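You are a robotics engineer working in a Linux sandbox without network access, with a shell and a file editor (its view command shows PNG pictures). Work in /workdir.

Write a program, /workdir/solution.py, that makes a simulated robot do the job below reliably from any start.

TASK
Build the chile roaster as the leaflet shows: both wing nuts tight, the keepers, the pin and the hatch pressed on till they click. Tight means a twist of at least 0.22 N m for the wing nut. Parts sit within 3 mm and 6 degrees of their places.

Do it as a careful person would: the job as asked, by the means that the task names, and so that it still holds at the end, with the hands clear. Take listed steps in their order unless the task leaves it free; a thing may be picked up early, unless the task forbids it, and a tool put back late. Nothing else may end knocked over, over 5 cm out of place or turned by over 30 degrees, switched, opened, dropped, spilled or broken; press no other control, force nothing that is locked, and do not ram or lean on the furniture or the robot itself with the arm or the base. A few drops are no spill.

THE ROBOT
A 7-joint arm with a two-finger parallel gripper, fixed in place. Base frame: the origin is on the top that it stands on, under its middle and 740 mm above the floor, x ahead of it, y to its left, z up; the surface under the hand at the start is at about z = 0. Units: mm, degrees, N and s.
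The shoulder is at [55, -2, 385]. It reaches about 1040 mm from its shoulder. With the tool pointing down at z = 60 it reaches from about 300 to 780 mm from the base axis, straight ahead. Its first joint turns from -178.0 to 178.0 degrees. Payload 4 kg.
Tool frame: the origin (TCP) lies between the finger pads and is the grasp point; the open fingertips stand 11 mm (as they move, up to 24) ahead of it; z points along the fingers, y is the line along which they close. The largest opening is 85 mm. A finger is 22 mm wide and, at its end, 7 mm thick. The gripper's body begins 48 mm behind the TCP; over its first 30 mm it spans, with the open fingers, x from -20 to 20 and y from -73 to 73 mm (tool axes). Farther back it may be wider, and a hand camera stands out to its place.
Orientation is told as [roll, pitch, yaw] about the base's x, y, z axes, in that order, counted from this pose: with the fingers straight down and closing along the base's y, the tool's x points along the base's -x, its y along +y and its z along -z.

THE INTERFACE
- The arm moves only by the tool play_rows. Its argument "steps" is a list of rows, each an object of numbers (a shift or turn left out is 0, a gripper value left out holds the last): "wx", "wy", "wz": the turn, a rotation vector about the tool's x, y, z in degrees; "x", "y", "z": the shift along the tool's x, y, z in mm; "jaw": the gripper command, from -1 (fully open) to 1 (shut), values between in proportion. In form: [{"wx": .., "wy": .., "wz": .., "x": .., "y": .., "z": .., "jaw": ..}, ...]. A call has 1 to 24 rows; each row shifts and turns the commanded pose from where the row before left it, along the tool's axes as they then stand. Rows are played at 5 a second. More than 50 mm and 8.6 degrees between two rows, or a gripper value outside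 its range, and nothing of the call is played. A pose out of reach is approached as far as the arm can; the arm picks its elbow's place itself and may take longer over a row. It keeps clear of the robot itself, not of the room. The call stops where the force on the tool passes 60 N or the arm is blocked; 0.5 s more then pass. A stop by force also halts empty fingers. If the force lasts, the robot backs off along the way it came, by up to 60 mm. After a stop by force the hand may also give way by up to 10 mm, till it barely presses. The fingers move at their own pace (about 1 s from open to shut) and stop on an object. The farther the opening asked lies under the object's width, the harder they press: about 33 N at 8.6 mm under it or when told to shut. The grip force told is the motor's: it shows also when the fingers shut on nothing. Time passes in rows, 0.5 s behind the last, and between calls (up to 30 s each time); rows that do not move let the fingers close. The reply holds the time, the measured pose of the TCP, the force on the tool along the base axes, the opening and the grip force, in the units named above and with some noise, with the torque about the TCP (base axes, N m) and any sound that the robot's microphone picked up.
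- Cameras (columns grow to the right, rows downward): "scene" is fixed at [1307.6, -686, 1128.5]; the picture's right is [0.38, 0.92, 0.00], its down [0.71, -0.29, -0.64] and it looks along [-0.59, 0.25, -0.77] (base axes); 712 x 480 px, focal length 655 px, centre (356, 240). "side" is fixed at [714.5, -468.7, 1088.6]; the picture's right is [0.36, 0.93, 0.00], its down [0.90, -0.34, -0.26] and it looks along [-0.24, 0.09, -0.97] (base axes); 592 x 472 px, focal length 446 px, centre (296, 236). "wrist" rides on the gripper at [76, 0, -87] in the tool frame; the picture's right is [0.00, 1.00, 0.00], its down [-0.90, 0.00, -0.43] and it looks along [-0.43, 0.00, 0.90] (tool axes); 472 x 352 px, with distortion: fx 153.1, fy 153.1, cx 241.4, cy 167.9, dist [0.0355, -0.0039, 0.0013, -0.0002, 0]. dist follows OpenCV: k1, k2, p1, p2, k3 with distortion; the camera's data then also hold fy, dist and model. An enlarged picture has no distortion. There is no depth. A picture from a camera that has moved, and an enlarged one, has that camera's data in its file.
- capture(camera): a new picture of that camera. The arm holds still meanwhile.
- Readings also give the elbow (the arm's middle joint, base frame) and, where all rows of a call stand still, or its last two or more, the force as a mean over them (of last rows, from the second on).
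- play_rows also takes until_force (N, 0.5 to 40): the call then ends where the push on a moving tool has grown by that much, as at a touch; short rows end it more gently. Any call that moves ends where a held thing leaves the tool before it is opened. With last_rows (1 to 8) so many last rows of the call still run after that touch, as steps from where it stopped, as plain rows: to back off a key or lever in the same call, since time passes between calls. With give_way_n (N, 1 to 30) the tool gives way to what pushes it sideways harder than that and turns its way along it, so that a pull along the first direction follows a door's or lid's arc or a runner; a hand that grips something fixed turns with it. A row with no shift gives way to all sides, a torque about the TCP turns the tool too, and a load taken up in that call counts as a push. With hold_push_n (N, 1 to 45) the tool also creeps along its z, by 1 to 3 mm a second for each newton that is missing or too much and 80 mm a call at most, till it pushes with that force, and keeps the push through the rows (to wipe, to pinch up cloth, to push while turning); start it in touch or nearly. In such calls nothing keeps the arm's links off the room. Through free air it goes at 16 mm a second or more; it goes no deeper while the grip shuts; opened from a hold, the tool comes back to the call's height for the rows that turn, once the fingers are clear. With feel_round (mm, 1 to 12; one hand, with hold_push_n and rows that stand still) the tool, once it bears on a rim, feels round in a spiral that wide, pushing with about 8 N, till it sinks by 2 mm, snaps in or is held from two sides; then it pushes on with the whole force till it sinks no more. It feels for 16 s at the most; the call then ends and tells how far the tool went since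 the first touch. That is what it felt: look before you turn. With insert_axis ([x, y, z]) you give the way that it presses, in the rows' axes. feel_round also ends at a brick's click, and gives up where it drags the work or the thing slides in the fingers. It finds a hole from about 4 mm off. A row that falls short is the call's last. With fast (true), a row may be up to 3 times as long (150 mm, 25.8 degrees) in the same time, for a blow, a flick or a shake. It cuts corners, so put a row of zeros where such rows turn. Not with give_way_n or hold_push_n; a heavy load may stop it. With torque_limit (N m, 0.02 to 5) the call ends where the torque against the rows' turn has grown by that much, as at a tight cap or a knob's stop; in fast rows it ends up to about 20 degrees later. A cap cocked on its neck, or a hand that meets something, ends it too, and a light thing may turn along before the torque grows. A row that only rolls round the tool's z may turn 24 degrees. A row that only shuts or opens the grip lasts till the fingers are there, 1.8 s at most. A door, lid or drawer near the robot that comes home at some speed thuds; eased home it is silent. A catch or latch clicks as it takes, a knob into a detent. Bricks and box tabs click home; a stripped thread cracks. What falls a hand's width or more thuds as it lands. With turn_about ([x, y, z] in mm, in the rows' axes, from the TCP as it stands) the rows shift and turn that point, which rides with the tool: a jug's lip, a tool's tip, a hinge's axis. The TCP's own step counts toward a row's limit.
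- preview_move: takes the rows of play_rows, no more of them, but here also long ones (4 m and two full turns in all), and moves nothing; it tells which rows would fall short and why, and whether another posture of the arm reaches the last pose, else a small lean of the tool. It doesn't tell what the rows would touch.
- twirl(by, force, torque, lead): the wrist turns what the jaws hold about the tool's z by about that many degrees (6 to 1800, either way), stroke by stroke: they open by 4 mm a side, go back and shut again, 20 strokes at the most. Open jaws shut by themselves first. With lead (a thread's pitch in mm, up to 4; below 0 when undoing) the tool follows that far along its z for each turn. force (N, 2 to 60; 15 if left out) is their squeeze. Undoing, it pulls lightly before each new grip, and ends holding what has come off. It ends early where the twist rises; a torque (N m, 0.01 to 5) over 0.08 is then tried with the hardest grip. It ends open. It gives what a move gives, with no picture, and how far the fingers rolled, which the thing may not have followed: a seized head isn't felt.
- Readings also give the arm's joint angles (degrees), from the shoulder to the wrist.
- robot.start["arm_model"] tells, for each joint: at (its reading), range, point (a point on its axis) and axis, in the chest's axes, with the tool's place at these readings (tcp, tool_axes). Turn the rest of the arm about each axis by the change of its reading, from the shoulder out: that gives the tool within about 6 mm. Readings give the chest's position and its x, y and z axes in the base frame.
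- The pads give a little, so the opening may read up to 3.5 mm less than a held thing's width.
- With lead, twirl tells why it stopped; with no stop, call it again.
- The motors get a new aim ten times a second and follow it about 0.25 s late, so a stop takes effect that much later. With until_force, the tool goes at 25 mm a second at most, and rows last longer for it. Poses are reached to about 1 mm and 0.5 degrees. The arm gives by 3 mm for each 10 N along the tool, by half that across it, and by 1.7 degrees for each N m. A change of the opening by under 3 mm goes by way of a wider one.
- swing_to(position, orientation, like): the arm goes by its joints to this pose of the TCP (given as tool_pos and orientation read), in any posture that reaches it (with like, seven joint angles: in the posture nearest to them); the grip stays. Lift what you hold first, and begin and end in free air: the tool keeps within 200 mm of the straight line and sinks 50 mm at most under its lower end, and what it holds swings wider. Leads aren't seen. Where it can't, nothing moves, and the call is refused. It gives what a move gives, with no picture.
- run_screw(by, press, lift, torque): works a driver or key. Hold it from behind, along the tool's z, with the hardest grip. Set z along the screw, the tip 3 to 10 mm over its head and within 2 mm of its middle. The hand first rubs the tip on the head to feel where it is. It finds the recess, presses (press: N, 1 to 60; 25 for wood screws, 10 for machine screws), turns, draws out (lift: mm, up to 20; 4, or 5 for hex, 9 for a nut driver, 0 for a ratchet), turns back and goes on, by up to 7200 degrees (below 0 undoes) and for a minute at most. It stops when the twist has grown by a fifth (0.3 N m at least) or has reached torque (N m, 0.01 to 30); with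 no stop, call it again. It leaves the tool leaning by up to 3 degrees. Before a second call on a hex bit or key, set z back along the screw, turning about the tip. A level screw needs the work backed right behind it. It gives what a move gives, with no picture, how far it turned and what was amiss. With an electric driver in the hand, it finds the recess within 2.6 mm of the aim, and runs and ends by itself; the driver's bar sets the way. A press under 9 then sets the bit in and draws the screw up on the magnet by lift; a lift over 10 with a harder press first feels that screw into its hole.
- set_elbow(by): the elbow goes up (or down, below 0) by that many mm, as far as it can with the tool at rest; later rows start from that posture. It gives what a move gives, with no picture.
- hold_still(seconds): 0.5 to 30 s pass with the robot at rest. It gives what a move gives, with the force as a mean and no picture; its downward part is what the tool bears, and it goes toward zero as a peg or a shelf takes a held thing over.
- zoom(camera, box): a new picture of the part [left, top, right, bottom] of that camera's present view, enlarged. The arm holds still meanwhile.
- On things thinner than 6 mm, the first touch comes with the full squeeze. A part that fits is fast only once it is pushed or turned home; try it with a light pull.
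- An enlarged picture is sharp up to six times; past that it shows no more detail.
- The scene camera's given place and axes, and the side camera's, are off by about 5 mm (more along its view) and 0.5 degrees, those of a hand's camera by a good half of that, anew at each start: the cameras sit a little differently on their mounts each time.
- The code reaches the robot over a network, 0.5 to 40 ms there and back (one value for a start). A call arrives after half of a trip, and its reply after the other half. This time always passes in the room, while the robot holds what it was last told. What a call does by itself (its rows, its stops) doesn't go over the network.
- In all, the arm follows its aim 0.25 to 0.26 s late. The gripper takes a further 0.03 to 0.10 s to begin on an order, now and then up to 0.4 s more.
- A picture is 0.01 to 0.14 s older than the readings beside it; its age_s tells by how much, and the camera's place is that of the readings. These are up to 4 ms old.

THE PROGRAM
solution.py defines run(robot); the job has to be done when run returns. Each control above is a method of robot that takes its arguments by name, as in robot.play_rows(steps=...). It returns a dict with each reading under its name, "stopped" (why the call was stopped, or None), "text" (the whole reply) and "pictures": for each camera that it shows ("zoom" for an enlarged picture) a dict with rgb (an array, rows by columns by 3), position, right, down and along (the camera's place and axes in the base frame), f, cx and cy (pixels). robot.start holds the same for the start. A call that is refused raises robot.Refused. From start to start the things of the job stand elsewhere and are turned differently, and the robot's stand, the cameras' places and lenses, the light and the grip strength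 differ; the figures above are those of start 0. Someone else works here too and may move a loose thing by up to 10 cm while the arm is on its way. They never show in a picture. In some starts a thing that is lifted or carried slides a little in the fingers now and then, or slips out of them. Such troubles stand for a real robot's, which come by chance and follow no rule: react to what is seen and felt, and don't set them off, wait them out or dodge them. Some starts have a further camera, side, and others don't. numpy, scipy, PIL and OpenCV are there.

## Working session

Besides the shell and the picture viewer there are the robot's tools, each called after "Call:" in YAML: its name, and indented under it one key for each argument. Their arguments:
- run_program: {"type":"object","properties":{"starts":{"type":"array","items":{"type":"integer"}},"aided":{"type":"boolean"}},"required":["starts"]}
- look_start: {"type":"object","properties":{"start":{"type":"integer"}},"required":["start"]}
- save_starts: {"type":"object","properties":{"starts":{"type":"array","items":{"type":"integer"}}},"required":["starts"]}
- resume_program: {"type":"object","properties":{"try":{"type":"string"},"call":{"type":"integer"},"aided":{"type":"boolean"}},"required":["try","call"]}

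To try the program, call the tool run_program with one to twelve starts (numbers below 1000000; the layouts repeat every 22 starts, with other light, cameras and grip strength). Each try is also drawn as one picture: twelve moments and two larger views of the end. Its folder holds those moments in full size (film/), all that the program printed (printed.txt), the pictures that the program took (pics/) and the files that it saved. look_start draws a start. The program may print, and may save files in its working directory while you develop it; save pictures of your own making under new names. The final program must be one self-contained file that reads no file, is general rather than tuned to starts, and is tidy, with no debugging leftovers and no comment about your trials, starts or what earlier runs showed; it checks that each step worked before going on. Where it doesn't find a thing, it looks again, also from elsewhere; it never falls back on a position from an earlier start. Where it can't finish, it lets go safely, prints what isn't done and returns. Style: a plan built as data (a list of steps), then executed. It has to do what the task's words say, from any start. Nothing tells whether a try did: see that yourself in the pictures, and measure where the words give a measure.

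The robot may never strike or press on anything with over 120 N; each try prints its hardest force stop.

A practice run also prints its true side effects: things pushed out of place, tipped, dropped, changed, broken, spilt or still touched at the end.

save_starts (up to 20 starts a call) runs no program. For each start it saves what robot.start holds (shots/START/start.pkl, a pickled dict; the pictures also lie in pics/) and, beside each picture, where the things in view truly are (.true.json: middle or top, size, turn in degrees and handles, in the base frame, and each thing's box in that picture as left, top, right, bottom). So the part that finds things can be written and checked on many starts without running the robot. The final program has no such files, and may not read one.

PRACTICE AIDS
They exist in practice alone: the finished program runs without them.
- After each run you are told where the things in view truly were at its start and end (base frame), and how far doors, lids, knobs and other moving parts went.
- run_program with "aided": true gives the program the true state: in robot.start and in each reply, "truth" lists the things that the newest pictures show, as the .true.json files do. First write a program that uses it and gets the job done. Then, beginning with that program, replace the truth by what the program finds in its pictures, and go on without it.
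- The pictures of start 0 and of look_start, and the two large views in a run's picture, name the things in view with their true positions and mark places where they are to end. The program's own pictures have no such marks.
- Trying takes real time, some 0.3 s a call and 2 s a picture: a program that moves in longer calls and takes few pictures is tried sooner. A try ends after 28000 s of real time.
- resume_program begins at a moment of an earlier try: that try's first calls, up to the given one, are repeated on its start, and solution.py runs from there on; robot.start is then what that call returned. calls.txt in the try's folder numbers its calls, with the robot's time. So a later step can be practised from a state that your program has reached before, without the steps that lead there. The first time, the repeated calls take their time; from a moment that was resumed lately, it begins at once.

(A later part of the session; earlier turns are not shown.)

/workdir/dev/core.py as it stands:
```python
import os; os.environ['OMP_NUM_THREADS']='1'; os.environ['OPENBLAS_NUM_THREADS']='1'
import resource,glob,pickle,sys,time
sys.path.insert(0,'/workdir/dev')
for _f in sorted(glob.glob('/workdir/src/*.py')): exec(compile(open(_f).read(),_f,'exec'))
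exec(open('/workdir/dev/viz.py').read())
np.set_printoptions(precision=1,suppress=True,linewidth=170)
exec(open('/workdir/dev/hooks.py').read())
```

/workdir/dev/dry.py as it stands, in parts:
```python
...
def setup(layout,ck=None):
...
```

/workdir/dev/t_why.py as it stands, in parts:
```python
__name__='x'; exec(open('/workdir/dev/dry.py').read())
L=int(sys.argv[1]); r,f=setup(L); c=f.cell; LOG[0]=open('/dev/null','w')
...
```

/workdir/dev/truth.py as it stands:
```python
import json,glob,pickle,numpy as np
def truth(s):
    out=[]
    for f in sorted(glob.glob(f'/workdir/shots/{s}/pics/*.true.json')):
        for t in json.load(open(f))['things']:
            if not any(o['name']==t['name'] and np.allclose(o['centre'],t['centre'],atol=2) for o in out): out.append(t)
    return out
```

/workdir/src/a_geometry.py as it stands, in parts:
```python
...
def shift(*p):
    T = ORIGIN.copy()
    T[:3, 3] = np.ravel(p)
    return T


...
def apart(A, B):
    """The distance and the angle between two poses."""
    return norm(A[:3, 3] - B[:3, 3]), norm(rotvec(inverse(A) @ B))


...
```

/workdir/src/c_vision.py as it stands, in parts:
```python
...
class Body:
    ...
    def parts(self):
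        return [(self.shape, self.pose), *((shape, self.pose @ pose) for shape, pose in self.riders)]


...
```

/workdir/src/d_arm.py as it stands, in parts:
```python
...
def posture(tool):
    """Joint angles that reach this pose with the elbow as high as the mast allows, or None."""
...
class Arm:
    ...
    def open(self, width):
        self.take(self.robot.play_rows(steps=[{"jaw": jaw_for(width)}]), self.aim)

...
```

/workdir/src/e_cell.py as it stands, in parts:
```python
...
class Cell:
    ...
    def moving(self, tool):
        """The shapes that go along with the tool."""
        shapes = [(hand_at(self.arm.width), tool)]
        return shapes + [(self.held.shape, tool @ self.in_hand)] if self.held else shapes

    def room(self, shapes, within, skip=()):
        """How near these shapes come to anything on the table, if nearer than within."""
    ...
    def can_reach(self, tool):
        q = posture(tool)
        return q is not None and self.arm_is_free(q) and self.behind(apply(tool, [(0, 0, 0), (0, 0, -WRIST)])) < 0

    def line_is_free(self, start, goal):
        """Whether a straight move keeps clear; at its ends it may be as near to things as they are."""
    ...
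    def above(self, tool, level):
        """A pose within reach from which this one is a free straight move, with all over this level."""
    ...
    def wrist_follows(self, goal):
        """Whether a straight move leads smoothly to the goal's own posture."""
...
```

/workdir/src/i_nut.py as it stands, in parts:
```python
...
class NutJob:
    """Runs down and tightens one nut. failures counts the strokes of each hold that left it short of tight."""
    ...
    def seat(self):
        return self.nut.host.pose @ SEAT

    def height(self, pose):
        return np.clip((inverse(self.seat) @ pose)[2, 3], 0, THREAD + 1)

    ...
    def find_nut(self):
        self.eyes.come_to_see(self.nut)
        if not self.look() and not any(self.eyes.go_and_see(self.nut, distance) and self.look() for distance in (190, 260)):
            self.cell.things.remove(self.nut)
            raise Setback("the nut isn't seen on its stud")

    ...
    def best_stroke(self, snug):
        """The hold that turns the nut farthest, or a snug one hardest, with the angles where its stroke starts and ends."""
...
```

Call:
run_program:
  starts: [114,116,119,123,124,125,126,127]

```text
start 114: the program ran to its end; ended at 1563 s after 930 calls; force stops 0; side effects: none; picture: runs/041_start114/film.png
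truly, at the start (base frame, mm): roaster base middle [494.0, 308.0, 19.0], turned -178.0 degrees; roaster upright middle [232.0, 431.0, 56.0], turned -90.0 degrees; roaster upright middle [635.0, 147.0, 56.0], turned -146.0 degrees; flame spreader middle [880.0, 211.0, 8.0], turned -166.0 degrees; mesh drum middle [298.0, 148.0, 46.0], turned 175.0 degrees; crank middle [165.0, 373.0, 16.0], turned -8.0 degrees; wing nut middle [354.0, 440.0, 11.0], turned 70.0 degrees; axle keeper middle [91.0, 323.0, 9.0], turned -156.0 degrees; wing nut middle [546.0, 109.0, 11.0], turned -152.0 degrees; axle keeper middle [760.0, 220.0, 9.0], turned 37.0 degrees; drum hatch middle [777.0, 359.0, 15.0], turned 57.0 degrees; linch pin middle [109.0, 438.0, 19.0], turned -7.0 degrees; crank holder middle [186.0, 331.0, 46.0], turned 155.0 degrees
truly, at the end (base frame, mm): roaster base middle [489.0, 312.0, 19.0], turned -178.0 degrees; roaster upright middle [607.0, 317.0, 70.0], turned 2.0 degrees; roaster upright middle [371.0, 307.0, 70.0], turned -178.0 degrees; flame spreader middle [490.0, 313.0, 22.0], turned 2.0 degrees; mesh drum middle [472.0, 311.0, 110.0], turned -178.0 degrees; crank middle [354.0, 305.0, 84.0], turned -176.0 degrees; wing nut middle [363.0, 307.0, 30.0], turned -23.0 degrees; axle keeper middle [582.0, 316.0, 129.0], turned 2.0 degrees; wing nut middle [615.0, 317.0, 30.0], turned 147.0 degrees; axle keeper middle [396.0, 308.0, 129.0], turned 3.0 degrees; drum hatch middle [490.0, 311.0, 166.0], turned 3.0 degrees; linch pin middle [361.0, 306.0, 119.0], turned -37.0 degrees; crank holder middle [187.0, 332.0, 46.0], turned 155.0 degrees; chile roaster leaflet middle [399.0, -51.0, 133.0], turned 178.0 degrees
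left wing nut: the fingers missed the nut
The roaster is built.

start 116: the program ran to its end; ended at 1133 s after 899 calls; force stops 0; side effects: none; picture: runs/041_start116/film.png
truly, at the start (base frame, mm): roaster base middle [466.0, 406.0, 19.0], turned -175.0 degrees; roaster upright middle [223.0, 534.0, 56.0], turned 105.0 degrees; roaster upright middle [726.0, 466.0, 56.0], turned -81.0 degrees; flame spreader middle [730.0, 365.0, 8.0], turned 178.0 degrees; mesh drum middle [117.0, 289.0, 46.0], turned -171.0 degrees; crank middle [154.0, 418.0, 35.0], turned -7.0 degrees; wing nut middle [449.0, 227.0, 11.0], turned 42.0 degrees; axle keeper middle [-51.0, 530.0, 9.0], turned -48.0 degrees; wing nut middle [519.0, 269.0, 11.0], turned 115.0 degrees; axle keeper middle [526.0, 534.0, 9.0], turned -175.0 degrees; drum hatch middle [744.0, 257.0, 15.0], turned -78.0 degrees; linch pin middle [343.0, 538.0, 19.0], turned -11.0 degrees; chile roaster leaflet middle [422.0, 41.0, 133.0], turned -168.0 degrees
truly, at the end (base frame, mm): roaster base middle [471.0, 416.0, 19.0], turned -172.0 degrees; roaster upright middle [354.0, 400.0, 70.0], turned -172.0 degrees; roaster upright middle [587.0, 433.0, 70.0], turned 8.0 degrees; flame spreader middle [730.0, 365.0, 8.0], turned 178.0 degrees; mesh drum middle [117.0, 289.0, 46.0], turned -171.0 degrees; crank middle [154.0, 418.0, 35.0], turned -7.0 degrees; wing nut middle [449.0, 227.0, 11.0], turned 42.0 degrees; axle keeper middle [-51.0, 530.0, 9.0], turned -48.0 degrees; wing nut middle [596.0, 434.0, 30.0], turned -23.0 degrees; axle keeper middle [526.0, 534.0, 9.0], turned -175.0 degrees; drum hatch middle [744.0, 257.0, 15.0], turned -78.0 degrees; linch pin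 middle [343.0, 538.0, 19.0], turned -11.0 degrees; chile roaster leaflet middle [422.0, 41.0, 133.0], turned -168.0 degrees
left upright: a swing was stopped (the held thing left the tool; the commanded pose is now the measured one)
right upright: the upright isn't where it was
tightening the left wing nut: there is no free way for the arm
tightening the left wing nut: there is no free way for the arm
tightening the left wing nut: there is no free way for the arm
tightening the left wing nut: there is no free way for the arm
tightening the left wing nut: there is no free way for the arm
tightening the left wing nut: there is no free way for the arm
tightening the left wing nut: there is no free way for the arm
tightening the left wing nut: there is no free way for the arm
Not done: tightening the left wing nut, right wing nut, tightening the right wing nut, flame spreader, drum, left keeper, right keeper, crank, linch pin, hatch, turning the hatch uppermost, making sure of the clicks

start 119: the program ran to its end; ended at 1557 s after 961 calls; force stops 0; side effects: none; picture: runs/041_start119/film.png
truly, at the start (base frame, mm): roaster base middle [180.0, 513.0, 19.0], turned -135.0 degrees; roaster upright middle [-7.0, 364.0, 56.0], turned 102.0 degrees; roaster upright middle [390.0, 841.0, 56.0], turned 129.0 degrees; flame spreader middle [464.0, 690.0, 8.0], turned 89.0 degrees; mesh drum middle [200.0, 335.0, 46.0], turned -136.0 degrees; crank middle [-170.0, 259.0, 35.0], turned 90.0 degrees; wing nut middle [331.0, 655.0, 11.0], turned -70.0 degrees; axle keeper middle [112.0, 601.0, 9.0], turned 57.0 degrees; wing nut middle [-80.0, 476.0, 11.0], turned 163.0 degrees; axle keeper middle [300.0, 463.0, 9.0], turned -130.0 degrees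; drum hatch middle [387.0, 514.0, 15.0], turned -134.0 degrees; linch pin middle [-96.0, 218.0, 19.0], turned -91.0 degrees; chile roaster leaflet middle [422.0, 258.0, 133.0], turned -142.0 degrees
truly, at the end (base frame, mm): roaster base middle [172.0, 510.0, 19.0], turned -136.0 degrees; roaster upright middle [257.0, 592.0, 70.0], turned 44.0 degrees; roaster upright middle [87.0, 429.0, 70.0], turned -136.0 degrees; flame spreader middle [172.0, 510.0, 22.0], turned -136.0 degrees; mesh drum middle [160.0, 498.0, 110.0], turned -136.0 degrees; crank middle [76.0, 417.0, 84.0], turned -136.0 degrees; wing nut middle [263.0, 597.0, 30.0], turned -162.0 degrees; axle keeper middle [105.0, 446.0, 129.0], turned -136.0 degrees; wing nut middle [81.0, 423.0, 30.0], turned 18.0 degrees; axle keeper middle [239.0, 574.0, 129.0], turned -136.0 degrees; drum hatch middle [173.0, 510.0, 166.0], turned 44.0 degrees; linch pin middle [80.0, 421.0, 119.0], turned 90.0 degrees; chile roaster leaflet middle [422.0, 258.0, 133.0], turned -142.0 degrees; crank holder middle [-103.0, 308.0, 46.0], turned -135.0 degrees
right upright: a swing was stopped (the held thing left the tool; the commanded pose is now the measured one)
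flame spreader: a swing was stopped (the held thing left the tool; the commanded pose is now the measured one)
left keeper: there is no free way for the arm
left keeper: a move was stopped (stopped in row 5: the held thing left the tool; the commanded pose is now the measured one)
The roaster is built.

start 123: the program ran to its end; ended at 1517 s after 925 calls; force stops 0; side effects: none; picture: runs/041_start123/film.png
truly, at the start (base frame, mm): roaster base middle [513.0, -39.0, 19.0], turned 135.0 degrees; roaster upright middle [304.0, 352.0, 56.0], turned 87.0 degrees; roaster upright middle [674.0, -196.0, 56.0], turned -24.0 degrees; flame spreader middle [775.0, -249.0, 8.0], turned 40.0 degrees; mesh drum middle [220.0, 109.0, 46.0], turned 117.0 degrees; crank middle [468.0, 273.0, 23.0], turned 94.0 degrees; wing nut middle [593.0, 90.0, 11.0], turned 9.0 degrees; axle keeper middle [363.0, 282.0, 9.0], turned 172.0 degrees; wing nut middle [580.0, -289.0, 11.0], turned 31.0 degrees; axle keeper middle [533.0, -240.0, 9.0], turned 17.0 degrees; drum hatch middle [671.0, -400.0, 15.0], turned 161.0 degrees; linch pin middle [519.0, 106.0, 19.0], turned -120.0 degrees; chile roaster leaflet middle [353.0, -364.0, 133.0], turned 132.0 degrees
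truly, at the end (base frame, mm): roaster base middle [521.0, -21.0, 19.0], turned 138.0 degrees; roaster upright middle [608.0, -100.0, 70.0], turned -42.0 degrees; roaster upright middle [433.0, 57.0, 70.0], turned 138.0 degrees; flame spreader middle [522.0, -21.0, 22.0], turned -42.0 degrees; mesh drum middle [508.0, -10.0, 110.0], turned 138.0 degrees; crank middle [420.0, 68.0, 84.0], turned 139.0 degrees; wing nut middle [614.0, -106.0, 30.0], turned -72.0 degrees; axle keeper middle [452.0, 41.0, 129.0], turned -42.0 degrees; wing nut middle [427.0, 63.0, 30.0], turned -74.0 degrees; axle keeper middle [590.0, -83.0, 129.0], turned -42.0 degrees; drum hatch middle [522.0, -21.0, 166.0], turned 138.0 degrees; linch pin middle [425.0, 65.0, 119.0], turned -13.0 degrees; crank holder middle [386.0, 192.0, 46.0], turned 121.0 degrees; chile roaster leaflet middle [353.0, -364.0, 133.0], turned 132.0 degrees
The roaster is built.

start 124: the program ran to its end; ended at 1204 s after 1307 calls; force stops 0; side effects: none; picture: runs/041_start124/film.png
truly, at the start (base frame, mm): roaster base middle [440.0, 385.0, 19.0], turned 180.0 degrees; roaster upright middle [175.0, 494.0, 56.0], turned 145.0 degrees; roaster upright middle [701.0, 397.0, 56.0], turned -54.0 degrees; flame spreader middle [826.0, 362.0, 8.0], turned 110.0 degrees; mesh drum middle [153.0, 267.0, 46.0], turned 178.0 degrees; crank middle [10.0, 373.0, 35.0], turned -27.0 degrees; wing nut middle [348.0, 515.0, 11.0], turned 92.0 degrees; axle keeper middle [295.0, 512.0, 9.0], turned -51.0 degrees; wing nut middle [407.0, 508.0, 11.0], turned -162.0 degrees; axle keeper middle [452.0, 249.0, 9.0], turned -82.0 degrees; drum hatch middle [600.0, 230.0, 15.0], turned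 -158.0 degrees; linch pin middle [79.0, 504.0, 19.0], turned -177.0 degrees; chile roaster leaflet middle [364.0, 67.0, 133.0], turned -179.0 degrees
truly, at the end (base frame, mm): roaster base middle [436.0, 387.0, 19.0], turned -178.0 degrees; roaster upright middle [553.0, 392.0, 70.0], turned 2.0 degrees; roaster upright middle [318.0, 382.0, 70.0], turned -178.0 degrees; flame spreader middle [826.0, 362.0, 8.0], turned 110.0 degrees; mesh drum middle [153.0, 267.0, 46.0], turned 178.0 degrees; crank middle [10.0, 373.0, 35.0], turned -27.0 degrees; wing nut middle [320.0, 384.0, 37.0], turned -168.0 degrees; axle keeper middle [295.0, 512.0, 9.0], turned -51.0 degrees; wing nut middle [562.0, 392.0, 30.0], turned 163.0 degrees; axle keeper middle [452.0, 249.0, 9.0], turned -82.0 degrees; drum hatch middle [600.0, 230.0, 15.0], turned -158.0 degrees; linch pin middle [79.0, 504.0, 19.0], turned -177.0 degrees
right wing nut: the nut isn't seen at its place
right wing nut: no nut is found
right wing nut: no nut is found
right wing nut: no nut is found
right wing nut: no nut is found
right wing nut: no nut is found
right wing nut: no nut is found
right wing nut: no nut is found
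Not done: right wing nut, tightening the right wing nut, flame spreader, drum, left keeper, right keeper, crank, linch pin, hatch, turning the hatch uppermost, making sure of the clicks

start 125: the program ran to its end; ended at 1371 s after 848 calls; force stops 0; side effects: none; picture: runs/041_start125/film.png
truly, at the start (base frame, mm): roaster base middle [557.0, 180.0, 19.0], turned -177.0 degrees; roaster upright middle [506.0, 353.0, 56.0], turned 123.0 degrees; roaster upright middle [808.0, 392.0, 56.0], turned -56.0 degrees; flame spreader middle [638.0, 375.0, 8.0], turned 84.0 degrees; mesh drum middle [233.0, 173.0, 46.0], turned 174.0 degrees; crank middle [98.0, 442.0, 35.0], turned 104.0 degrees; wing nut middle [276.0, 291.0, 11.0], turned 22.0 degrees; axle keeper middle [342.0, 334.0, 9.0], turned -3.0 degrees; wing nut middle [422.0, 442.0, 11.0], turned -17.0 degrees; axle keeper middle [411.0, 382.0, 9.0], turned 14.0 degrees; drum hatch middle [830.0, 76.0, 15.0], turned -170.0 degrees; linch pin middle [78.0, 309.0, 7.0], turned 10.0 degrees; chile roaster leaflet middle [469.0, -54.0, 133.0], turned -171.0 degrees
truly, at the end (base frame, mm): roaster base middle [558.0, 183.0, 19.0], turned -175.0 degrees; roaster upright middle [675.0, 195.0, 70.0], turned 5.0 degrees; roaster upright middle [441.0, 172.0, 70.0], turned -175.0 degrees; flame spreader middle [558.0, 184.0, 22.0], turned -174.0 degrees; mesh drum middle [541.0, 182.0, 110.0], turned -175.0 degrees; crank middle [424.0, 172.0, 84.0], turned -175.0 degrees; wing nut middle [684.0, 195.0, 30.0], turned -22.0 degrees; axle keeper middle [466.0, 175.0, 129.0], turned -175.0 degrees; wing nut middle [433.0, 171.0, 30.0], turned -20.0 degrees; axle keeper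 middle [650.0, 193.0, 129.0], turned 6.0 degrees; drum hatch middle [559.0, 179.0, 165.0], turned -175.0 degrees; linch pin middle [430.0, 171.0, 119.0], turned -174.0 degrees; chile roaster leaflet middle [469.0, -54.0, 133.0], turned -171.0 degrees
tightening the left wing nut: there is no free way for the arm
The roaster is built.

start 126: the program ran to its end; ended at 872 s after 726 calls; force stops 0; side effects: none; picture: runs/041_start126/film.png
truly, at the start (base frame, mm): roaster base middle [501.0, 385.0, 19.0], turned -180.0 degrees; roaster upright middle [253.0, 491.0, 56.0], turned 88.0 degrees; roaster upright middle [583.0, 253.0, 56.0], turned -116.0 degrees; flame spreader middle [722.0, 284.0, 8.0], turned 85.0 degrees; mesh drum middle [199.0, 263.0, 46.0], turned -176.0 degrees; crank middle [164.0, 492.0, 19.0], turned -64.0 degrees; wing nut middle [371.0, 277.0, 11.0], turned 172.0 degrees; axle keeper middle [384.0, 498.0, 9.0], turned 74.0 degrees; wing nut middle [661.0, 529.0, 11.0], turned 17.0 degrees; axle keeper middle [469.0, 515.0, 9.0], turned 57.0 degrees; drum hatch middle [798.0, 454.0, 15.0], turned -43.0 degrees; linch pin middle [38.0, 380.0, 19.0], turned -121.0 degrees; chile roaster leaflet middle [486.0, 28.0, 133.0], turned 174.0 degrees
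truly, at the end (base frame, mm): roaster base middle [504.0, 392.0, 19.0], turned -177.0 degrees; roaster upright middle [622.0, 398.0, 70.0], turned 3.0 degrees; roaster upright middle [386.0, 386.0, 70.0], turned -177.0 degrees; flame spreader middle [722.0, 284.0, 8.0], turned 85.0 degrees; mesh drum middle [199.0, 263.0, 46.0], turned -176.0 degrees; crank middle [164.0, 492.0, 19.0], turned -64.0 degrees; wing nut middle [483.0, 326.0, 25.0], turned 81.0 degrees; axle keeper middle [384.0, 498.0, 9.0], turned 74.0 degrees; wing nut middle [630.0, 398.0, 32.0], turned 54.0 degrees; axle keeper middle [469.0, 515.0, 9.0], turned 57.0 degrees; drum hatch middle [798.0, 454.0, 15.0], turned -43.0 degrees; linch pin middle [38.0, 380.0, 19.0], turned -121.0 degrees; chile roaster leaflet middle [486.0, 28.0, 133.0], turned 174.0 degrees
left wing nut: a swing was stopped (the held thing left the tool; the commanded pose is now the measured one)
left wing nut: the fingers missed the nut
tightening the left wing nut: there is no free way for the arm
tightening the left wing nut: there is no free way for the arm
tightening the left wing nut: there is no free way for the arm
tightening the left wing nut: there is no free way for the arm
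tightening the left wing nut: there is no free way for the arm
tightening the left wing nut: there is no free way for the arm
tightening the left wing nut: there is no free way for the arm
tightening the left wing nut: there is no free way for the arm
Not done: tightening the left wing nut, right wing nut, tightening the right wing nut, flame spreader, drum, left keeper, right keeper, crank, linch pin, hatch, turning the hatch uppermost, making sure of the clicks

start 127: the program ran to its end; ended at 1535 s after 1068 calls; force stops 0; side effects: none; picture: runs/041_start127/film.png
truly, at the start (base frame, mm): roaster base middle [499.0, 314.0, 19.0], turned -179.0 degrees; roaster upright middle [306.0, 503.0, 56.0], turned -83.0 degrees; roaster upright middle [579.0, 466.0, 56.0], turned 10.0 degrees; flame spreader middle [807.0, 430.0, 8.0], turned 38.0 degrees; mesh drum middle [123.0, 267.0, 46.0], turned 176.0 degrees; crank middle [-4.0, 458.0, 10.0], turned -111.0 degrees; wing nut middle [195.0, 570.0, 11.0], turned -6.0 degrees; axle keeper middle [98.0, 555.0, 9.0], turned 154.0 degrees; wing nut middle [501.0, 547.0, 11.0], turned -71.0 degrees; axle keeper middle [454.0, 524.0, 9.0], turned 157.0 degrees; drum hatch middle [764.0, 236.0, 15.0], turned -92.0 degrees; linch pin middle [124.0, 359.0, 19.0], turned -139.0 degrees; chile roaster leaflet middle [391.0, 43.0, 133.0], turned 172.0 degrees; crank holder middle [104.0, 470.0, 46.0], turned -179.0 degrees
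truly, at the end (base frame, mm): roaster base middle [500.0, 329.0, 19.0], turned -175.0 degrees; roaster upright middle [617.0, 340.0, 70.0], turned 5.0 degrees; roaster upright middle [382.0, 319.0, 70.0], turned -175.0 degrees; flame spreader middle [499.0, 329.0, 22.0], turned 5.0 degrees; mesh drum middle [482.0, 328.0, 110.0], turned -175.0 degrees; crank middle [365.0, 312.0, 84.0], turned -174.0 degrees; wing nut middle [625.0, 340.0, 30.0], turned 146.0 degrees; axle keeper middle [407.0, 321.0, 129.0], turned 5.0 degrees; wing nut middle [374.0, 318.0, 30.0], turned 156.0 degrees; axle keeper middle [592.0, 337.0, 129.0], turned -175.0 degrees; drum hatch middle [499.0, 340.0, 164.0], turned 5.0 degrees; linch pin middle [371.0, 320.0, 119.0], turned -106.0 degrees; chile roaster leaflet middle [391.0, 43.0, 133.0], turned 172.0 degrees
tightening the left wing nut: there is no free way for the arm
hatch: the hatch isn't seen at its place
hatch: no grip leads the hatch to its place
hatch: no grip leads the hatch to its place
hatch: no grip leads the hatch to its place
hatch: no grip leads the hatch to its place
hatch: no grip leads the hatch to its place
hatch: no grip leads the hatch to its place
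hatch: no grip leads the hatch to its place
Not done: hatch, turning the hatch uppermost, making sure of the clicks
```

```bash
cd /workdir && cat > dev/lg.sh <<'E'
#!/bin/bash
# lg.sh run from to [pattern]
awk -v a=$2 -v b=$3 '$1>=a && $1<=b' runs/$1/log.txt | grep -v " build \| align \| calibrate \| hover " | grep -v "d \[-\?0 -\?0 -\?0\] r" | sed 's/the force on the tool changed b.*/F/; s/stopped in row//; s/; the commanded.*//' | grep "${4:-.}" | cut -c1-140
E
chmod +x dev/lg.sh; dev/lg.sh 041_start114 180 620 | head -90
```

```text
182 SETBACK left wing nut the fingers missed the nut
190 spot nut 0.6 [638.42 90.26 11.01] [0 0 1]
190 spot nut 0.6 [638.42 90.26 11.01] [0 0 1]
204 closer nut 0.62 [638.5 90.25 11.01] [0 0 1]
204 CHECKPOINT left wing nut 204.1 cpu 105 rss 306
204 route nut 1.16 lean 0.01 0.19 14 22 True
210 fit24 nut d [-0.13 -0.15 -0] r [-0 0.01 0.55] sup 0.94 136 
215 gripped 14.8 14 [1.28 -0.6 1.2] [0.04 -0.13 0.17]
223 fit26 nut d [0.36 -0.58 -0.87] r [0.43 0.35 0.28] sup 0.92 223 
226 over (10.87 [0.31 -0.6 0])
228 pushed 4 (0.37 [0.68 -0.31 0]) [-0.6 0.5 0.2] 14.8 F
234 fit28 nut d [0.23 -0.27 -0] r [-2.65 -0.44 -0.23] sup 0.94 327 
234 sits 0.68 2.69 ()
234 CHECKPOINT tightening the left wing nut 233.6 cpu 107 rss 306
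235 fit30 nut d [0.07 -0.08 -0.38] r [0 0 0.24] sup 0.86 168 
235 nut at 10.24 5.9 total 0
246 stroke 27 10.24 -92 to -91.95 w 3.8 [0.4 -1.5 0.9] q3 -11.3 None
260 stroke 41 88.05 36 to 36 w 13.5 [0.7 1.1 -3.3] q3 -14.2 None
265 fit32 nut d [0.04 -0.02 -0.27] r [0 0 -3.34] sup 0.94 150 
265 nut at -10.33 5.29 total 197.23
273 stroke 27 -10.33 -92 to -91.98 w 3.7 [1.7 -0.9 0.4] q3 -41.3 None
288 stroke 41 88.02 36 to 86.31 w 13.9 [0.7 1.2 0.1] q3 -0.7  9: the held thing left the tool; th
292 fit34 nut d [0.06 -0.07 -0.06] r [0 0 -1.51] sup 0.88 155 
292 nut at 41.8 4.92 total 323.59
303 stroke 27 41.8 -92 to -91.88 w 4.1 [2.4 -1.2 0] q3 -9.7 None
315 stroke 41 88.12 36 to 36.03 w 13.9 [1.2 4.2 3.4] q3 -13.3 None
320 fit36 nut d [0.03 0.03 -0.21] r [0 0 -2.85] sup 0.96 150 
320 nut at -9.82 4.23 total 552.36
327 stroke 27 -9.82 -92 to -92.1 w 4.1 [3.3 0.8 0.1] q3 -39.8 None
343 stroke 41 87.9 36 to 36.08 w 13.6 [-1.1 0.2 3.2] q3 5.3 None
347 fit38 nut d [0.03 0.02 -0.17] r [0 0 -3.57] sup 0.93 150 
347 nut at -10.48 3.7 total 729.46
356 stroke 27 -10.48 -92 to -92.1 w 3.8 [0.8 0.3 0.3] q3 -18.8 None
367 stroke 41 87.9 36 to 36.07 w 14.1 [1.8 3 -0.5] q3 -15.6 None
371 fit40 nut d [0.03 -0.02 -0.14] r [0 0 -2.65] sup 0.96 150 
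371 nut at -9.57 3.17 total 905.9
379 stroke 27 -9.57 -92 to -91.94 w 4.2 [-0.6 0.5 -1.2] q3 -42.5 None
395 stroke 41 88.06 36 to 36.18 w 13.7 [-1.8 1.9 1.2] q3 5.6 None
399 fit42 nut d [0.02 0.02 -0.13] r [0 0 -2.8] sup 0.95 150 
399 nut at -9.62 2.65 total 1083.15
407 stroke 27 -9.62 -92 to -92.24 w 3.9 [3.2 -1.9 0.3] q3 -19.3 None
418 stroke 41 87.76 36 to 36.04 w 13.7 [-4.1 1.8 1.9] q3 -15.2 None
423 fit44 nut d [0.03 -0.01 -0.16] r [0 0 -2.45] sup 0.97 150 
423 nut at -9.41 2.12 total 1260.49
433 stroke 27 -9.41 -92 to -91.8 w 4 [-1.8 -0.8 -2.8] q3 -41.2 None
450 stroke 41 88.2 36 to 36.2 w 34.5 [-0.8 2.5 -1.1] q3 5.3 None
454 fit46 nut d [0.06 -0.13 -0.13] r [-0.05 -0.02 15.74] sup 0.96 177 
454 nut at 40.46 1.68 total 1406.37
469 stroke 27 40.46 -92 to -91.96 w 4.3 [0.2 0 -0.1] q3 -6.3 None
481 stroke 41 88.04 36 to 35.71 w 13.6 [-3 2.9 1.7] q3 -11.4 None
486 fit48 nut d [0.01 -0.02 0.06] r [0 0 -2.81] sup 0.98 150 
486 nut at -10.1 1.06 total 1634.12
493 stroke 27 -10.1 -92 to -92.11 w 3.9 [3.1 -2.1 0.1] q3 -37.5 None
506 stroke 41 87.89 36 to 36.16 w 13.6 [-3.1 0.3 1.6] q3 -37.8 None
510 fit50 nut d [0 0.01 0.08] r [0 0 -2.31] sup 0.95 150 
510 nut at -9.16 0.59 total 1810.86
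522 stroke 27 -9.16 -92 to -92.27 w 4.1 [1.9 -0.8 -0.8] q3 -15.5 None
533 stroke 41 87.73 36 to 35.89 w 13.8 [1.4 -2.9 0.2] q3 -14.3 None
538 fit52 nut d [0.02 0.04 -0.07] r [0 0 -4.94] sup 0.96 149 
538 nut at -12.05 0.08 total 1988.82
546 stroke 27 -12.05 -92 to -92.31 w 4 [0.4 -0.8 1.2] q3 -40.8 None
563 stroke 41 87.69 36 to 45.27 w 13.5 [-0.9 2.3 0.9] q3 3.9  15: the torque grew by the amount a
564    42.27 0.16 13.5 [-2.2 2.66 0.46]
565    39.27 0.13 13.5 [-0.91 2.7 0.26]
566    36.27 0.14 13.5 [-1.04 2.71 0.73]
569 twist 0.09
573 fit54 nut d [0.02 -0.05 0.05] r [0 0 -1.35] sup 0.97 150 
573 nut at -8.07 0 total 2163.5
578 stroke 31 -8.07 -36 to -10.81 w 13.9 [-0.4 -1.1 0.7] q3 -7.2  7: the torque grew by the amount as
579    -13.81 0.11 14.3 [1.07 -2.18 0.17]
580    -16.81 0.16 14.3 [0.28 -2.24 0.05]
582    -19.81 0.24 14.3 [1.87 -2.28 -0.54]
583    -22.81 0.29 14.3 [2.07 -0.56 -0.17]
584    -25.81 0.19 14.3 [-0.98 -2.1 -0.09]
585    -28.81 0.23 14.3 [-1.18 -2.24 0.05]
586    -31.81 0.28 14.3 [-0.68 -0.09 -0.27]
588    -34.81 0.33 14.3 [0.78 -0.25 0.19]
591 twist 0.25
596 fit56 nut d [0.01 -0.04 -0.09] r [0 -0 -3.79] sup 0.95 150 
596 nut at -28.6 0 total 2180.24
602 stroke 32 -28.6 -48 to -32.92 w 13.8 [-1.2 -2.5 -0.4] q3 -12.7  7: the torque grew by the amount as
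603    -35.92 0.16 14.3 [0.31 -2.84 0.01]
604    -38.92 0.51 14.8 [2.03 -2.4 -0.14]
605    -41.92 0.51 14.8 [2.08 -2.33 0.24]
608 twist 0.39
610 CHECKPOINT right wing nut 610.5 cpu 122 rss 306
610 route nut 1.16 lean 0.02 0.19 14 22 True
620 fit57 nut d [0.07 -0.84 0] r [0 -0 0.22] sup 0.93 136 
```

```bash
cd /workdir && for r in 041_start114 041_start116 041_start119 041_start123 041_start124 041_start125 041_start126 041_start127; do echo == $r; python - runs/$r/log.txt <<'E'
import sys,re
L=open(sys.argv[1]).read().splitlines(); out=[]; on=False
for l in L:
    w=l.split()
    if 'CHECKPOINT tightening' in l: out.append('\n T'+w[0]); on=False
    elif ' stroke ' in l:
        if 'torque' in l or on: on=True; out.append(f"| h{w[2]} {float(w[3]):.0f}>{float(w[6]):.0f}/{w[4]}")
        elif 'None' not in l: out.append(f"({w[0]} h{w[2]} {l[-35:]})")
    elif on and len(w)==7 and w[4][0]=='[': out.append(w[2][1:] or '0')
    elif ' twist ' in l: out.append('='+w[2])
    elif on and ' nut at ' in l: out.append(f"[{float(w[3]):.0f} tot {float(w[6]):.0f}]")
    elif 'landed' in l or 'SETBACK tight' in l: out.append('!'+w[0]+' '+' '.join(w[-4:]))
    elif 'CHECKPOINT' in l and on: out.append('end'+w[0]); on=False
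print(' '.join(out)[:1500])
E
done
```

```text
== 041_start114

 T234 (288 h41 9: the held thing left the tool; th) | h41 88>45/36 .16 .13 .14 =0.09 [-8 tot 2164] | h31 -8>-11/-36 .11 .16 .24 .29 .19 .23 .28 .33 =0.25 [-29 tot 2180] | h32 -29>-33/-48 .16 .51 .51 =0.39 end610 
 T644 (673 h24 10: the held thing left the tool; t) (743 h24 13: the held thing left the tool; t) (848 h24 10: the held thing left the tool; t) (1022 h24 5: the held thing left the tool; th) | h24 88>87/16 .06 0.01 0 .01 .05 .04 .02 .06 .04 .05 .03 .09 .07 .12 .13 .11 .16 .2 .24 .23 .31 .36 .32 =0.28 end1084
== 041_start116

 T326 !401 way for the arm 
 T410 (474 h41 5: the held thing left the tool; th) !538 way for the arm 
 T550 (601 h9 5: the held thing left the tool; th) | h27 8>-4/-92 =0.13 [-4 tot 1185] | h28 -4>-7/-40 .12 .19 .19 .19 .2 .23 .19 .19 .21 .2 .23 =0.21 [-17 tot 1205] | h1 -17>-19/-40 .16 .19 .2 .2 .24 .22 =0.2 [-20 tot 1209] | h1 -20>-21/-40 .18 .2 .22 .24 .21 .25 =0.21 [-23 tot 1212] | h3 -23>-25/-32 .06 .39 =0.26 [-27 tot 1210] !882 way for the arm 
 T891 | h0 -27>-29/-92 =0.13 [-27 tot 2] | h1 -27>-29/-40 .23 .25 .19 =0.2 [-28 tot -3] | h4 -28>-30/-36 .3 =0.21 [-29 tot -8] !941 way for the arm 
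 T951 | h0 -30>-30/-92 =0.13 [-29 tot 1] | h4 -29>-32/-36 .19 =0.19 [-30 tot -3] !982 way for the arm 
 T989 | h0 -30>-33/-92 =0.13 [-30 tot 3] | h4 -30>-34/-36 =-0.02 [-30 tot -4] | h0 -30>-33/-92 =0.13 [-31 tot -1] !1030 way for the arm 
 T1039 | h0 -31>-33/-92 =0.13 [-31 tot 2] | h4 -31>-33/-36 =-0.02 [-30 tot -6] | h0 -30>-33/-92 =0.13 [-31 tot -3] !1080 way for the arm 
 T1087 | h0 -31>-33/-92 =0.13 [-31 tot 2] | h4 -31>-33/-36 =-0.04 [-30 tot -6] | h0 -30>-33/-92 =0.13 [-31 tot -3] !1128 way for the arm
== 041_start119

 T208 (232 h41 5: the held thing left the tool; th) (339 h41 7: the held thing left the tool; th) (443 h41 6: the held thing left the tool; th) (521 h41 11: the held thing left the tool; t) | h27 38>9/-92 =0.13 [9 tot 2132] | h31 9>-2/-36 .11 .11 .17 .21 .15 .21 .22 .28 .28 .41 =0.28 end560 
 T600 | h26 88>9/-12 .25 .27 .28 .37 .38 =0.3 end1097
== 041_start123

 T188 | h27 88>87/-92 =0.13 [87 tot 103] | h41 87>36/36 [-11 tot 196] | h27 -11>-92/-92 | h27 88>87/-92 =0.13 [87 tot 278] | h47 87>12/12 [-24 tot 384] | h27 -24>-92/-92 | h27 88>87/-92 =0.13 [86 tot 452] | h46 86>85/24 [47 tot 494] | h27 47>-92/-92 | h27 88>67/-92 =0.13 [66 tot 655] | h31 66>-36/-36 [-34 tot 747] | h27 -34>-92/-92 | h27 88>87/-92 =0.13 [86 tot 806] | h53 86>-12/-12 [-34 tot 921] | h27 -34>-92/-92 | h27 88>81/-92 =0.13 [80 tot 985] | h42 80>24/24 [-9 tot 1072] | h27 -9>-92/-92 | h27 88>82/-92 =0.13 [81 tot 1162] | h9 -99>-128/-128 [-172 tot 1233] | h27 8>-92/-92 | h27 88>87/-92 =0.13 [87 tot 1334] | h52 87>4/4 [-33 tot 1448] | h27 -33>-92/-92 | h27 88>86/-92 =0.13 [84 tot 1509] | h48 84>-4/-4 [-26 tot 1615] | h27 -26>-92/-92 | h27 88>81/-92 =0.13 [79 tot 1688] | h36 79>52/52 [7 tot 1759] | h27 7>-92/-92 | h27 88>87/-92 =0.13 [86 tot 1859] | h51 86>86/16 [62 tot 1891] | h27 62>-92/-92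 | h27 88>72/-92 =0.13 [71 tot 2061] | h32 71>-16/-48 .1 .16 .2 .27 .33 .39 =0.29 end723 
 T760 (880 h14 5: the held thing left the tool; th) | h14 88>46/36 .12 .11 .07 =0.07 [-7 tot 2156] | h0 -7>-9/-92 =0.13 [-11 tot 2158] | h5 -11>-12/-48 .08 .1 .26 .23 .15 .38 .31 .38 =0.3 end1095
== 041_start124

 T205 | h46 88>46/24 .07 .19 .21 .24 .28 .3 .33 =0.3 end534
== 041_start125

 T202 (279 h41 5: the held thing left the tool; th) (387 h41 6: the held thing left the tool; th) !416 landed [0.4 1.5 0.9] | h41 96>47/36 .14 .14 .15 =0.09 [-6 tot 2137] | h28 -6>-9/-40 .15 .1 .17 .19 .2 .21 .18 .19 .19 .2 =0.14 [-15 tot 2153] !569 way for the arm 
 T581 | h27 -14>-19/-88 =0.13 [-16 tot 5] | h31 -16>-19/-36 .07 .22 .33 .33 .4 =0.3 end624 
 T660 (811 h19 5: the held thing left the tool; th) (864 h19 5: the held thing left the tool; th) (888 h19 5: the held thing left the tool; th) (962 h19 5: the held thing left the tool; th) | h0 49>0/-92 =0.13 [0 tot 2157] | h4 0>-7/-36 .15 .08 .19 .23 .31 .29 .31 .45 =0.29 end1007
== 041_start126

 T382 !421 way for the arm 
 T430 !760 way for the arm 
 T773 !780 way for the arm 
 T789 !803 way for the arm 
 T812 !818 way for the arm 
 T827 !834 way for the arm 
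 T843 !850 way for the arm 
 T858 !864 way for the arm
== 041_start127

 T186 !210 landed [0.1 0.5 1.2] (274 h41 6: the held thing left the tool; th) (384 h41 6: the held thing left the tool; th) | h27 41>-91/-92 =0.13 [-90 tot 1340] | h41 90>89/36 [51 tot 1381] | h27 51>-92/-92 | h41 88>88/36 [47 tot 1565] | h27 47>-91/-92 =0.13 [-91 tot 1703] | h40 89>48/48 [48 tot 1751] | h27 48>-91/-92 =0.13 [-91 tot 1890] | h41 89>36/36 [-11 tot 1987] | h27 -11>-92/-92 | h41 88>46/36 .1 .18 .12 =0.11 [-8 tot 2161] !539 way for the arm 
 T549 | h27 -9>-11/-92 =0.13 [-12 tot 1] | h28 -12>-14/-40 .19 .24 .2 .22 .23 .18 .22 .16 =0.19 [-17 tot 11] | h31 -17>-19/-36 .19 .25 .25 .36 .3 =0.25 [-28 tot 18] | h4 -28>-32/-36 .32 =0.24 [-31 tot 15] | h5 -31>-35/-48 .05 .21 .44 .52 =0.44 end653 
 T690 (718 h24 5: the held thing left the tool; th) (819 h24 5: the held thing left the tool; th) (916 h24 5: the held thing left the tool; th) (1047 h24 5: the held thing left the tool; th) | h24 88>31/16 0.09 .16 .34 .29 .37 =0.3 end1088
```

```bash
cd /workdir && dev/lg.sh 041_start126 380 425; dev/lg.sh 041_start126 735 806; ls runs/041_start126/ck_*; dev/lg.sh 041_start116 385 402;  dev/lg.sh 041_start116 1010 1031
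```

```text
382 fit39 nut d [-0.37 -0.2 0.06] r [-1.84 0.53 -0.38] sup 0.98 322 
382 sits 0.3 1.91 ()
382 CHECKPOINT tightening the left wing nut 381.9 cpu 152 rss 335
384 fit41 nut d [-0.02 -0.03 0.4] r [-0 -0 -1.15] sup 0.96 168 
384 nut at -171.15 6.1 total 0
394 stroke 27 8.85 -92 to -92.13 w 3.9 [1.4 1.3 0.6] q3 -17.5 None
406 stroke 35 87.87 64 to 64.34 w 35.7 [-1 2.3 0.8] q3 -17.4 None
409 fit43 nut d [-0.01 -0.03 0.31] r [-0 -0 6.75] sup 0.97 178 
409 nut at 64.63 5.81 total 130.97
416 stroke 9 -115.37 -128 to -128.02 w 33.4 [-0.6 -0.8 -0.4] q3 -18.3 None
419 fit45 nut d [0 -0.05 0.3] r [0.01 0.01 14.63] sup 0.97 185 
419 nut at -128.51 5.81 total 158.75
421 SETBACK tightening the left wing nut there is no free way for the arm
746 stroke 8 -91.82 -116 to -115.82 w 35.8 [-0.1 2.4 1.7] q3 -30.6 None
749 fit85 nut d [0.03 -0.1 0.03] r [-0 -0 6.59] sup 0.98 178 
749 nut at -114.5 1.97 total 1539.93
755 stroke 36 65.5 52 to 51.89 w 34 [-0.9 -0.5 1.3] q3 -32.1 None
758 fit87 nut d [0.02 -0.15 0.08] r [0.01 0.01 13.26] sup 0.98 184 
758 nut at 51.87 1.91 total 1566.82
760 SETBACK tightening the left wing nut there is no free way for the arm
773 CHECKPOINT tightening the left wing nut 773 cpu 182 rss 335
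780 fit97 nut d [-0.09 0.02 -0.23] r [-0 0 -0.83] sup 0.9 175 
780 nut at 51.04 1.86 total 0
780 SETBACK tightening the left wing nut there is no free way for the arm
789 CHECKPOINT tightening the left wing nut 789.2 cpu 189 rss 335
803 fit107 nut d [-0.07 -0.01 -0.13] r [0 0 -0.16] sup 0.94 148 
803 nut at 50.88 1.82 total 0
803 SETBACK tightening the left wing nut there is no free way for the arm
runs/041_start126/ck_100.0.pkl
runs/041_start126/ck_143.3.pkl
runs/041_start126/ck_277.0.pkl
runs/041_start126/ck_305.6.pkl
runs/041_start126/ck_381.9.pkl
runs/041_start126/ck_430.5.pkl
runs/041_start126/ck_68.2.pkl
runs/041_start126/ck_773.0.pkl
runs/041_start126/ck_789.2.pkl
runs/041_start126/ck_811.5.pkl
runs/041_start126/ck_827.0.pkl
runs/041_start126/ck_843.1.pkl
runs/041_start126/ck_857.9.pkl
396 stroke 27 -9.56 -92 to -92.11 w 4 [1.6 1.3 0.2] q3 -18.7 None
401 SETBACK tightening the left wing nut there is no free way for the arm
1012 stroke 4 -30.34 -36 to -33.54 w 14.1 [0.4 -0.2 -0.2] q3 -24.9  6: the torque grew by the amount as
1015 twist -0.02
1019 fit177 nut d [-0.01 -0.09 0.27] r [0 0 -6.57] sup 0.94 149 
1019 nut at -30.12 0.75 total -3.6
1025 stroke 0 -30.12 -92 to -32.72 w 3.8 [0.3 0.3 1] q3 -19.4  5: the torque grew by the amount as
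1025 twist 0.13
1029 fit179 nut d [0.06 0.1 0.17] r [0 0 2.03] sup 0.99 151 
1029 nut at -30.69 0.79 total -1
1030 SETBACK tightening the left wing nut there is no free way for the arm
```

```bash
cd /workdir && cat > dev/t_x.py <<'E'
__name__='x'; exec(open('/workdir/dev/dry.py').read())
r,f=setup(16,'runs/041_start126/ck_789.2.pkl'); c=f.cell; nut=f.parts['left wing nut']; r.target=[nut]
j=NutJob(f,nut); j.look=lambda:True; j.total=0; j.find_nut()
h,a,b=j.best_stroke(False); print(HOLDS.index(h),a,b); f.arm.open(h.opening)
goal=shift(0,0,LIFT)@j.seat@shift(0,0,j.height(nut.pose))@h.at(a)
print(posture(goal),c.room(c.moving(goal),12),f.arm.joints,apart(f.arm.pose,goal),c.wrist_follows(goal),c.line_is_free(f.arm.pose,goal),c.can_reach(goal))
for level in (55,95,135,175):
    here,there=c.above(f.arm.pose,level),c.above(goal,level); print(level,here is not None,there is not None,there is not None and posture(there))
for up in range(0,120,10): print(up,round(float(c.room(c.moving(shift(0,0,up)@goal),25)),1),c.can_reach(shift(0,0,up)@goal),posture(shift(0,0,up)@goal))
E
python dev/t_x.py
```

```text
27 51.040778767882756 -92
[35.5 78.1 -0.  27.6  0.  74.3 18.4] 8.003109 [ 35.   55.2   0.  112.4  -0.1 -27.5   0. ] (np.float64(101.97842825814739), np.float64(44.149959350779795)) True False True
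55 True False False
95 True False False
135 True False False
175 True False False
0 8.0 True [35.5 78.1 -0.  27.6  0.  74.3 18.4]
10 9.5 True [35.5 77.4  0.  27.6  0.  75.2 18.4]
20 9.6 True [35.5 76.6  0.  27.4  0.  76.  18.4]
30 9.6 True [35.5 75.9 -0.  27.2  0.  77.  18.4]
40 11.9 True [35.5 75.3  0.  26.8  0.  78.  18.4]
50 17.5 True [35.5 74.7  0.  26.4  0.  79.  18.4]
60 17.8 True [35.5 74.1 -0.  25.8  0.  80.2 18.4]
70 17.8 True [35.5 73.6 -0.  25.1  0.  81.3 18.4]
80 17.8 True [35.5 73.1  0.  24.4  0.  82.6 18.4]
90 17.8 True [35.5 72.7  0.  23.4  0.  83.9 18.4]
100 25.0 True [35.5 72.4 -0.  22.4  0.  85.3 18.4]
110 25.0 True [35.5 72.1 -0.  21.1  0.  86.8 18.4]
```

```bash
cd /workdir && dev/lg.sh 041_start124 534 700 | head -40; dev/lg.sh 041_start127 1380 1470 | grep -v "  load\|turned" | head -40
```

```text
534 CHECKPOINT right wing nut 534.1 cpu 127 rss 430
534 route nut 3.27 lean 0.01 0.07 14 10 True
543 fit43 nut d [0.18 -0.32 -0] r [0.01 0.01 0.4] sup 0.97 168 
548 gripped 14.7 14 [-0.49 -0.11 -0.35] [0.04 0.02 -0.02]
560 fit45 nut d [0.63 0.06 -1.05] r [0.42 0.72 0.44] sup 0.94 152 
563 over (11.65 [0.02 -0.77 -0])
564 pushed 4 (6.25 [0.02 -0.22 -0]) [-0.9 0.4 -0.4] 14.7 F
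575 felt (-5.95 [-5.27 -3.2 -0.01]) [-0.23 -0.84 7.04]  5: it sank and bears again, or is held from two sides
578 fit47 nut d [-0.41 0.13 0.43] r [0.34 20.11 0.89] sup 0.72 161 14
582 over (10.92 [0.2 -0.31 0])
584 pushed 4 (0.82 [-0.11 -0.31 -0]) [-1.1 1 0.4] 14.7 F
589 fit49 nut d [1.78 -0.68 0.66] r [-2.61 -0.1 1.48] sup 0.55 397 18
589 SETBACK right wing nut the nut isn't seen at its place
599 spot nut 0.29 [-137.15 169.8 8.89] [0.5 -0.85 0.14]
599 spot nut 0.29 [-137.15 169.8 8.89] [0.5 -0.85 0.14]
623 spot nut 0.27 [-129.69 159.89 7.26] [-0.31 -0.95 -0.02]
623 spot nut 0.27 [-129.69 159.89 7.26] [-0.31 -0.95 -0.02]
651 spot nut 0.26 [-168.55 33.53 15.52] [-0.2 0.03 0.98]
651 spot nut 0.26 [-168.55 33.53 15.52] [-0.2 0.03 0.98]
676 spot nut 0.25 [-115.95 171.86 9.73] [0.14 -0.92 0.38]
676 spot nut 0.25 [-115.95 171.86 9.73] [0.14 -0.92 0.38]
676 CHECKPOINT right wing nut 675.6 cpu 183 rss 430
676 SETBACK right wing nut no nut is found
690 spot nut 0.31 [-117.5 172.72 11.74] [0.12 -0.89 0.45]
690 spot nut 0.31 [-117.5 172.72 11.74] [0.12 -0.89 0.45]
690 spot nut 0.34 [-140.37 139.06 7.26] [-0.31 -0.95 -0.02]
690 spot nut 0.24 [785.35 414.79 7.26] [0.31 -0.95 -0.02]
1382 pushed 2.5 (0.18 [-0.04 0.47 -0.96]) [-1 -0.3 -0.3] 22.1 None
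1383 slid (0.15 [-0.04 0.47 -0.92])
1388 fit134 crank d [0.87 0.68 -0.72] r [1.4 -2.57 0.12] sup 0.79 267 18
1388 sits 0.87 2.93 ()
1388 CHECKPOINT linch pin 1388.5 cpu 169 rss 350
1402 fit136 drum d [-1.15 0.14 -0] r [-2.35 -0 -0.13] sup 0.91 987 
1402 route pin 1.34 lean 0.02 1.28 14 22 True
1414 fit137 pin d [1.14 0.39 -0] r [-0 0.02 -0.09] sup 0.98 54 
1419 gripped 14 14 [-0.07 0.47 0.2] [-0.06 0.16 0.15]
1428 fit139 pin d [0.28 -0.21 -0.53] r [-0.82 -0.9 0.02] sup 0.82 162 11
1432 over (17.12 [-0.33 0.31 -0.01])
1434 pushed 4 (7.3 [0.24 -0.08 0]) [-0.4 1.2 -1.3] 14 F
1436 HEARD heard: snap
1436 felt (1.31 [0.59 0.03 0]) [-0.56 -0.47 4.74]  5: it sank and bears again, or is held from two sides
1442 fit141 pin d [0.16 -0.24 0.65] r [-1.69 -1.05 -0.07] sup 0.95 133 
1442 sits 0.65 1.99 (snap)
1442 CHECKPOINT hatch 1441.6 cpu 175 rss 350
1444 fit143 drum d [0.31 0.05 0] r [1.82 -0 -0.05] sup 0.92 938 
1444 route hatch 1.41 lean 15.01 11.9 20 22 True
1451 fit144 hatch d [0.5 0.57 0.01] r [-0.04 0.01 0.12] sup 0.96 196 
1457 gripped 19.8 20 [-0.31 0.23 0.33] [0.09 -0.09 -0.07]
1467 fit146 hatch d [0.52 -0.17 -0.42] r [-0.11 0.78 0.23] sup 0.98 505 
```

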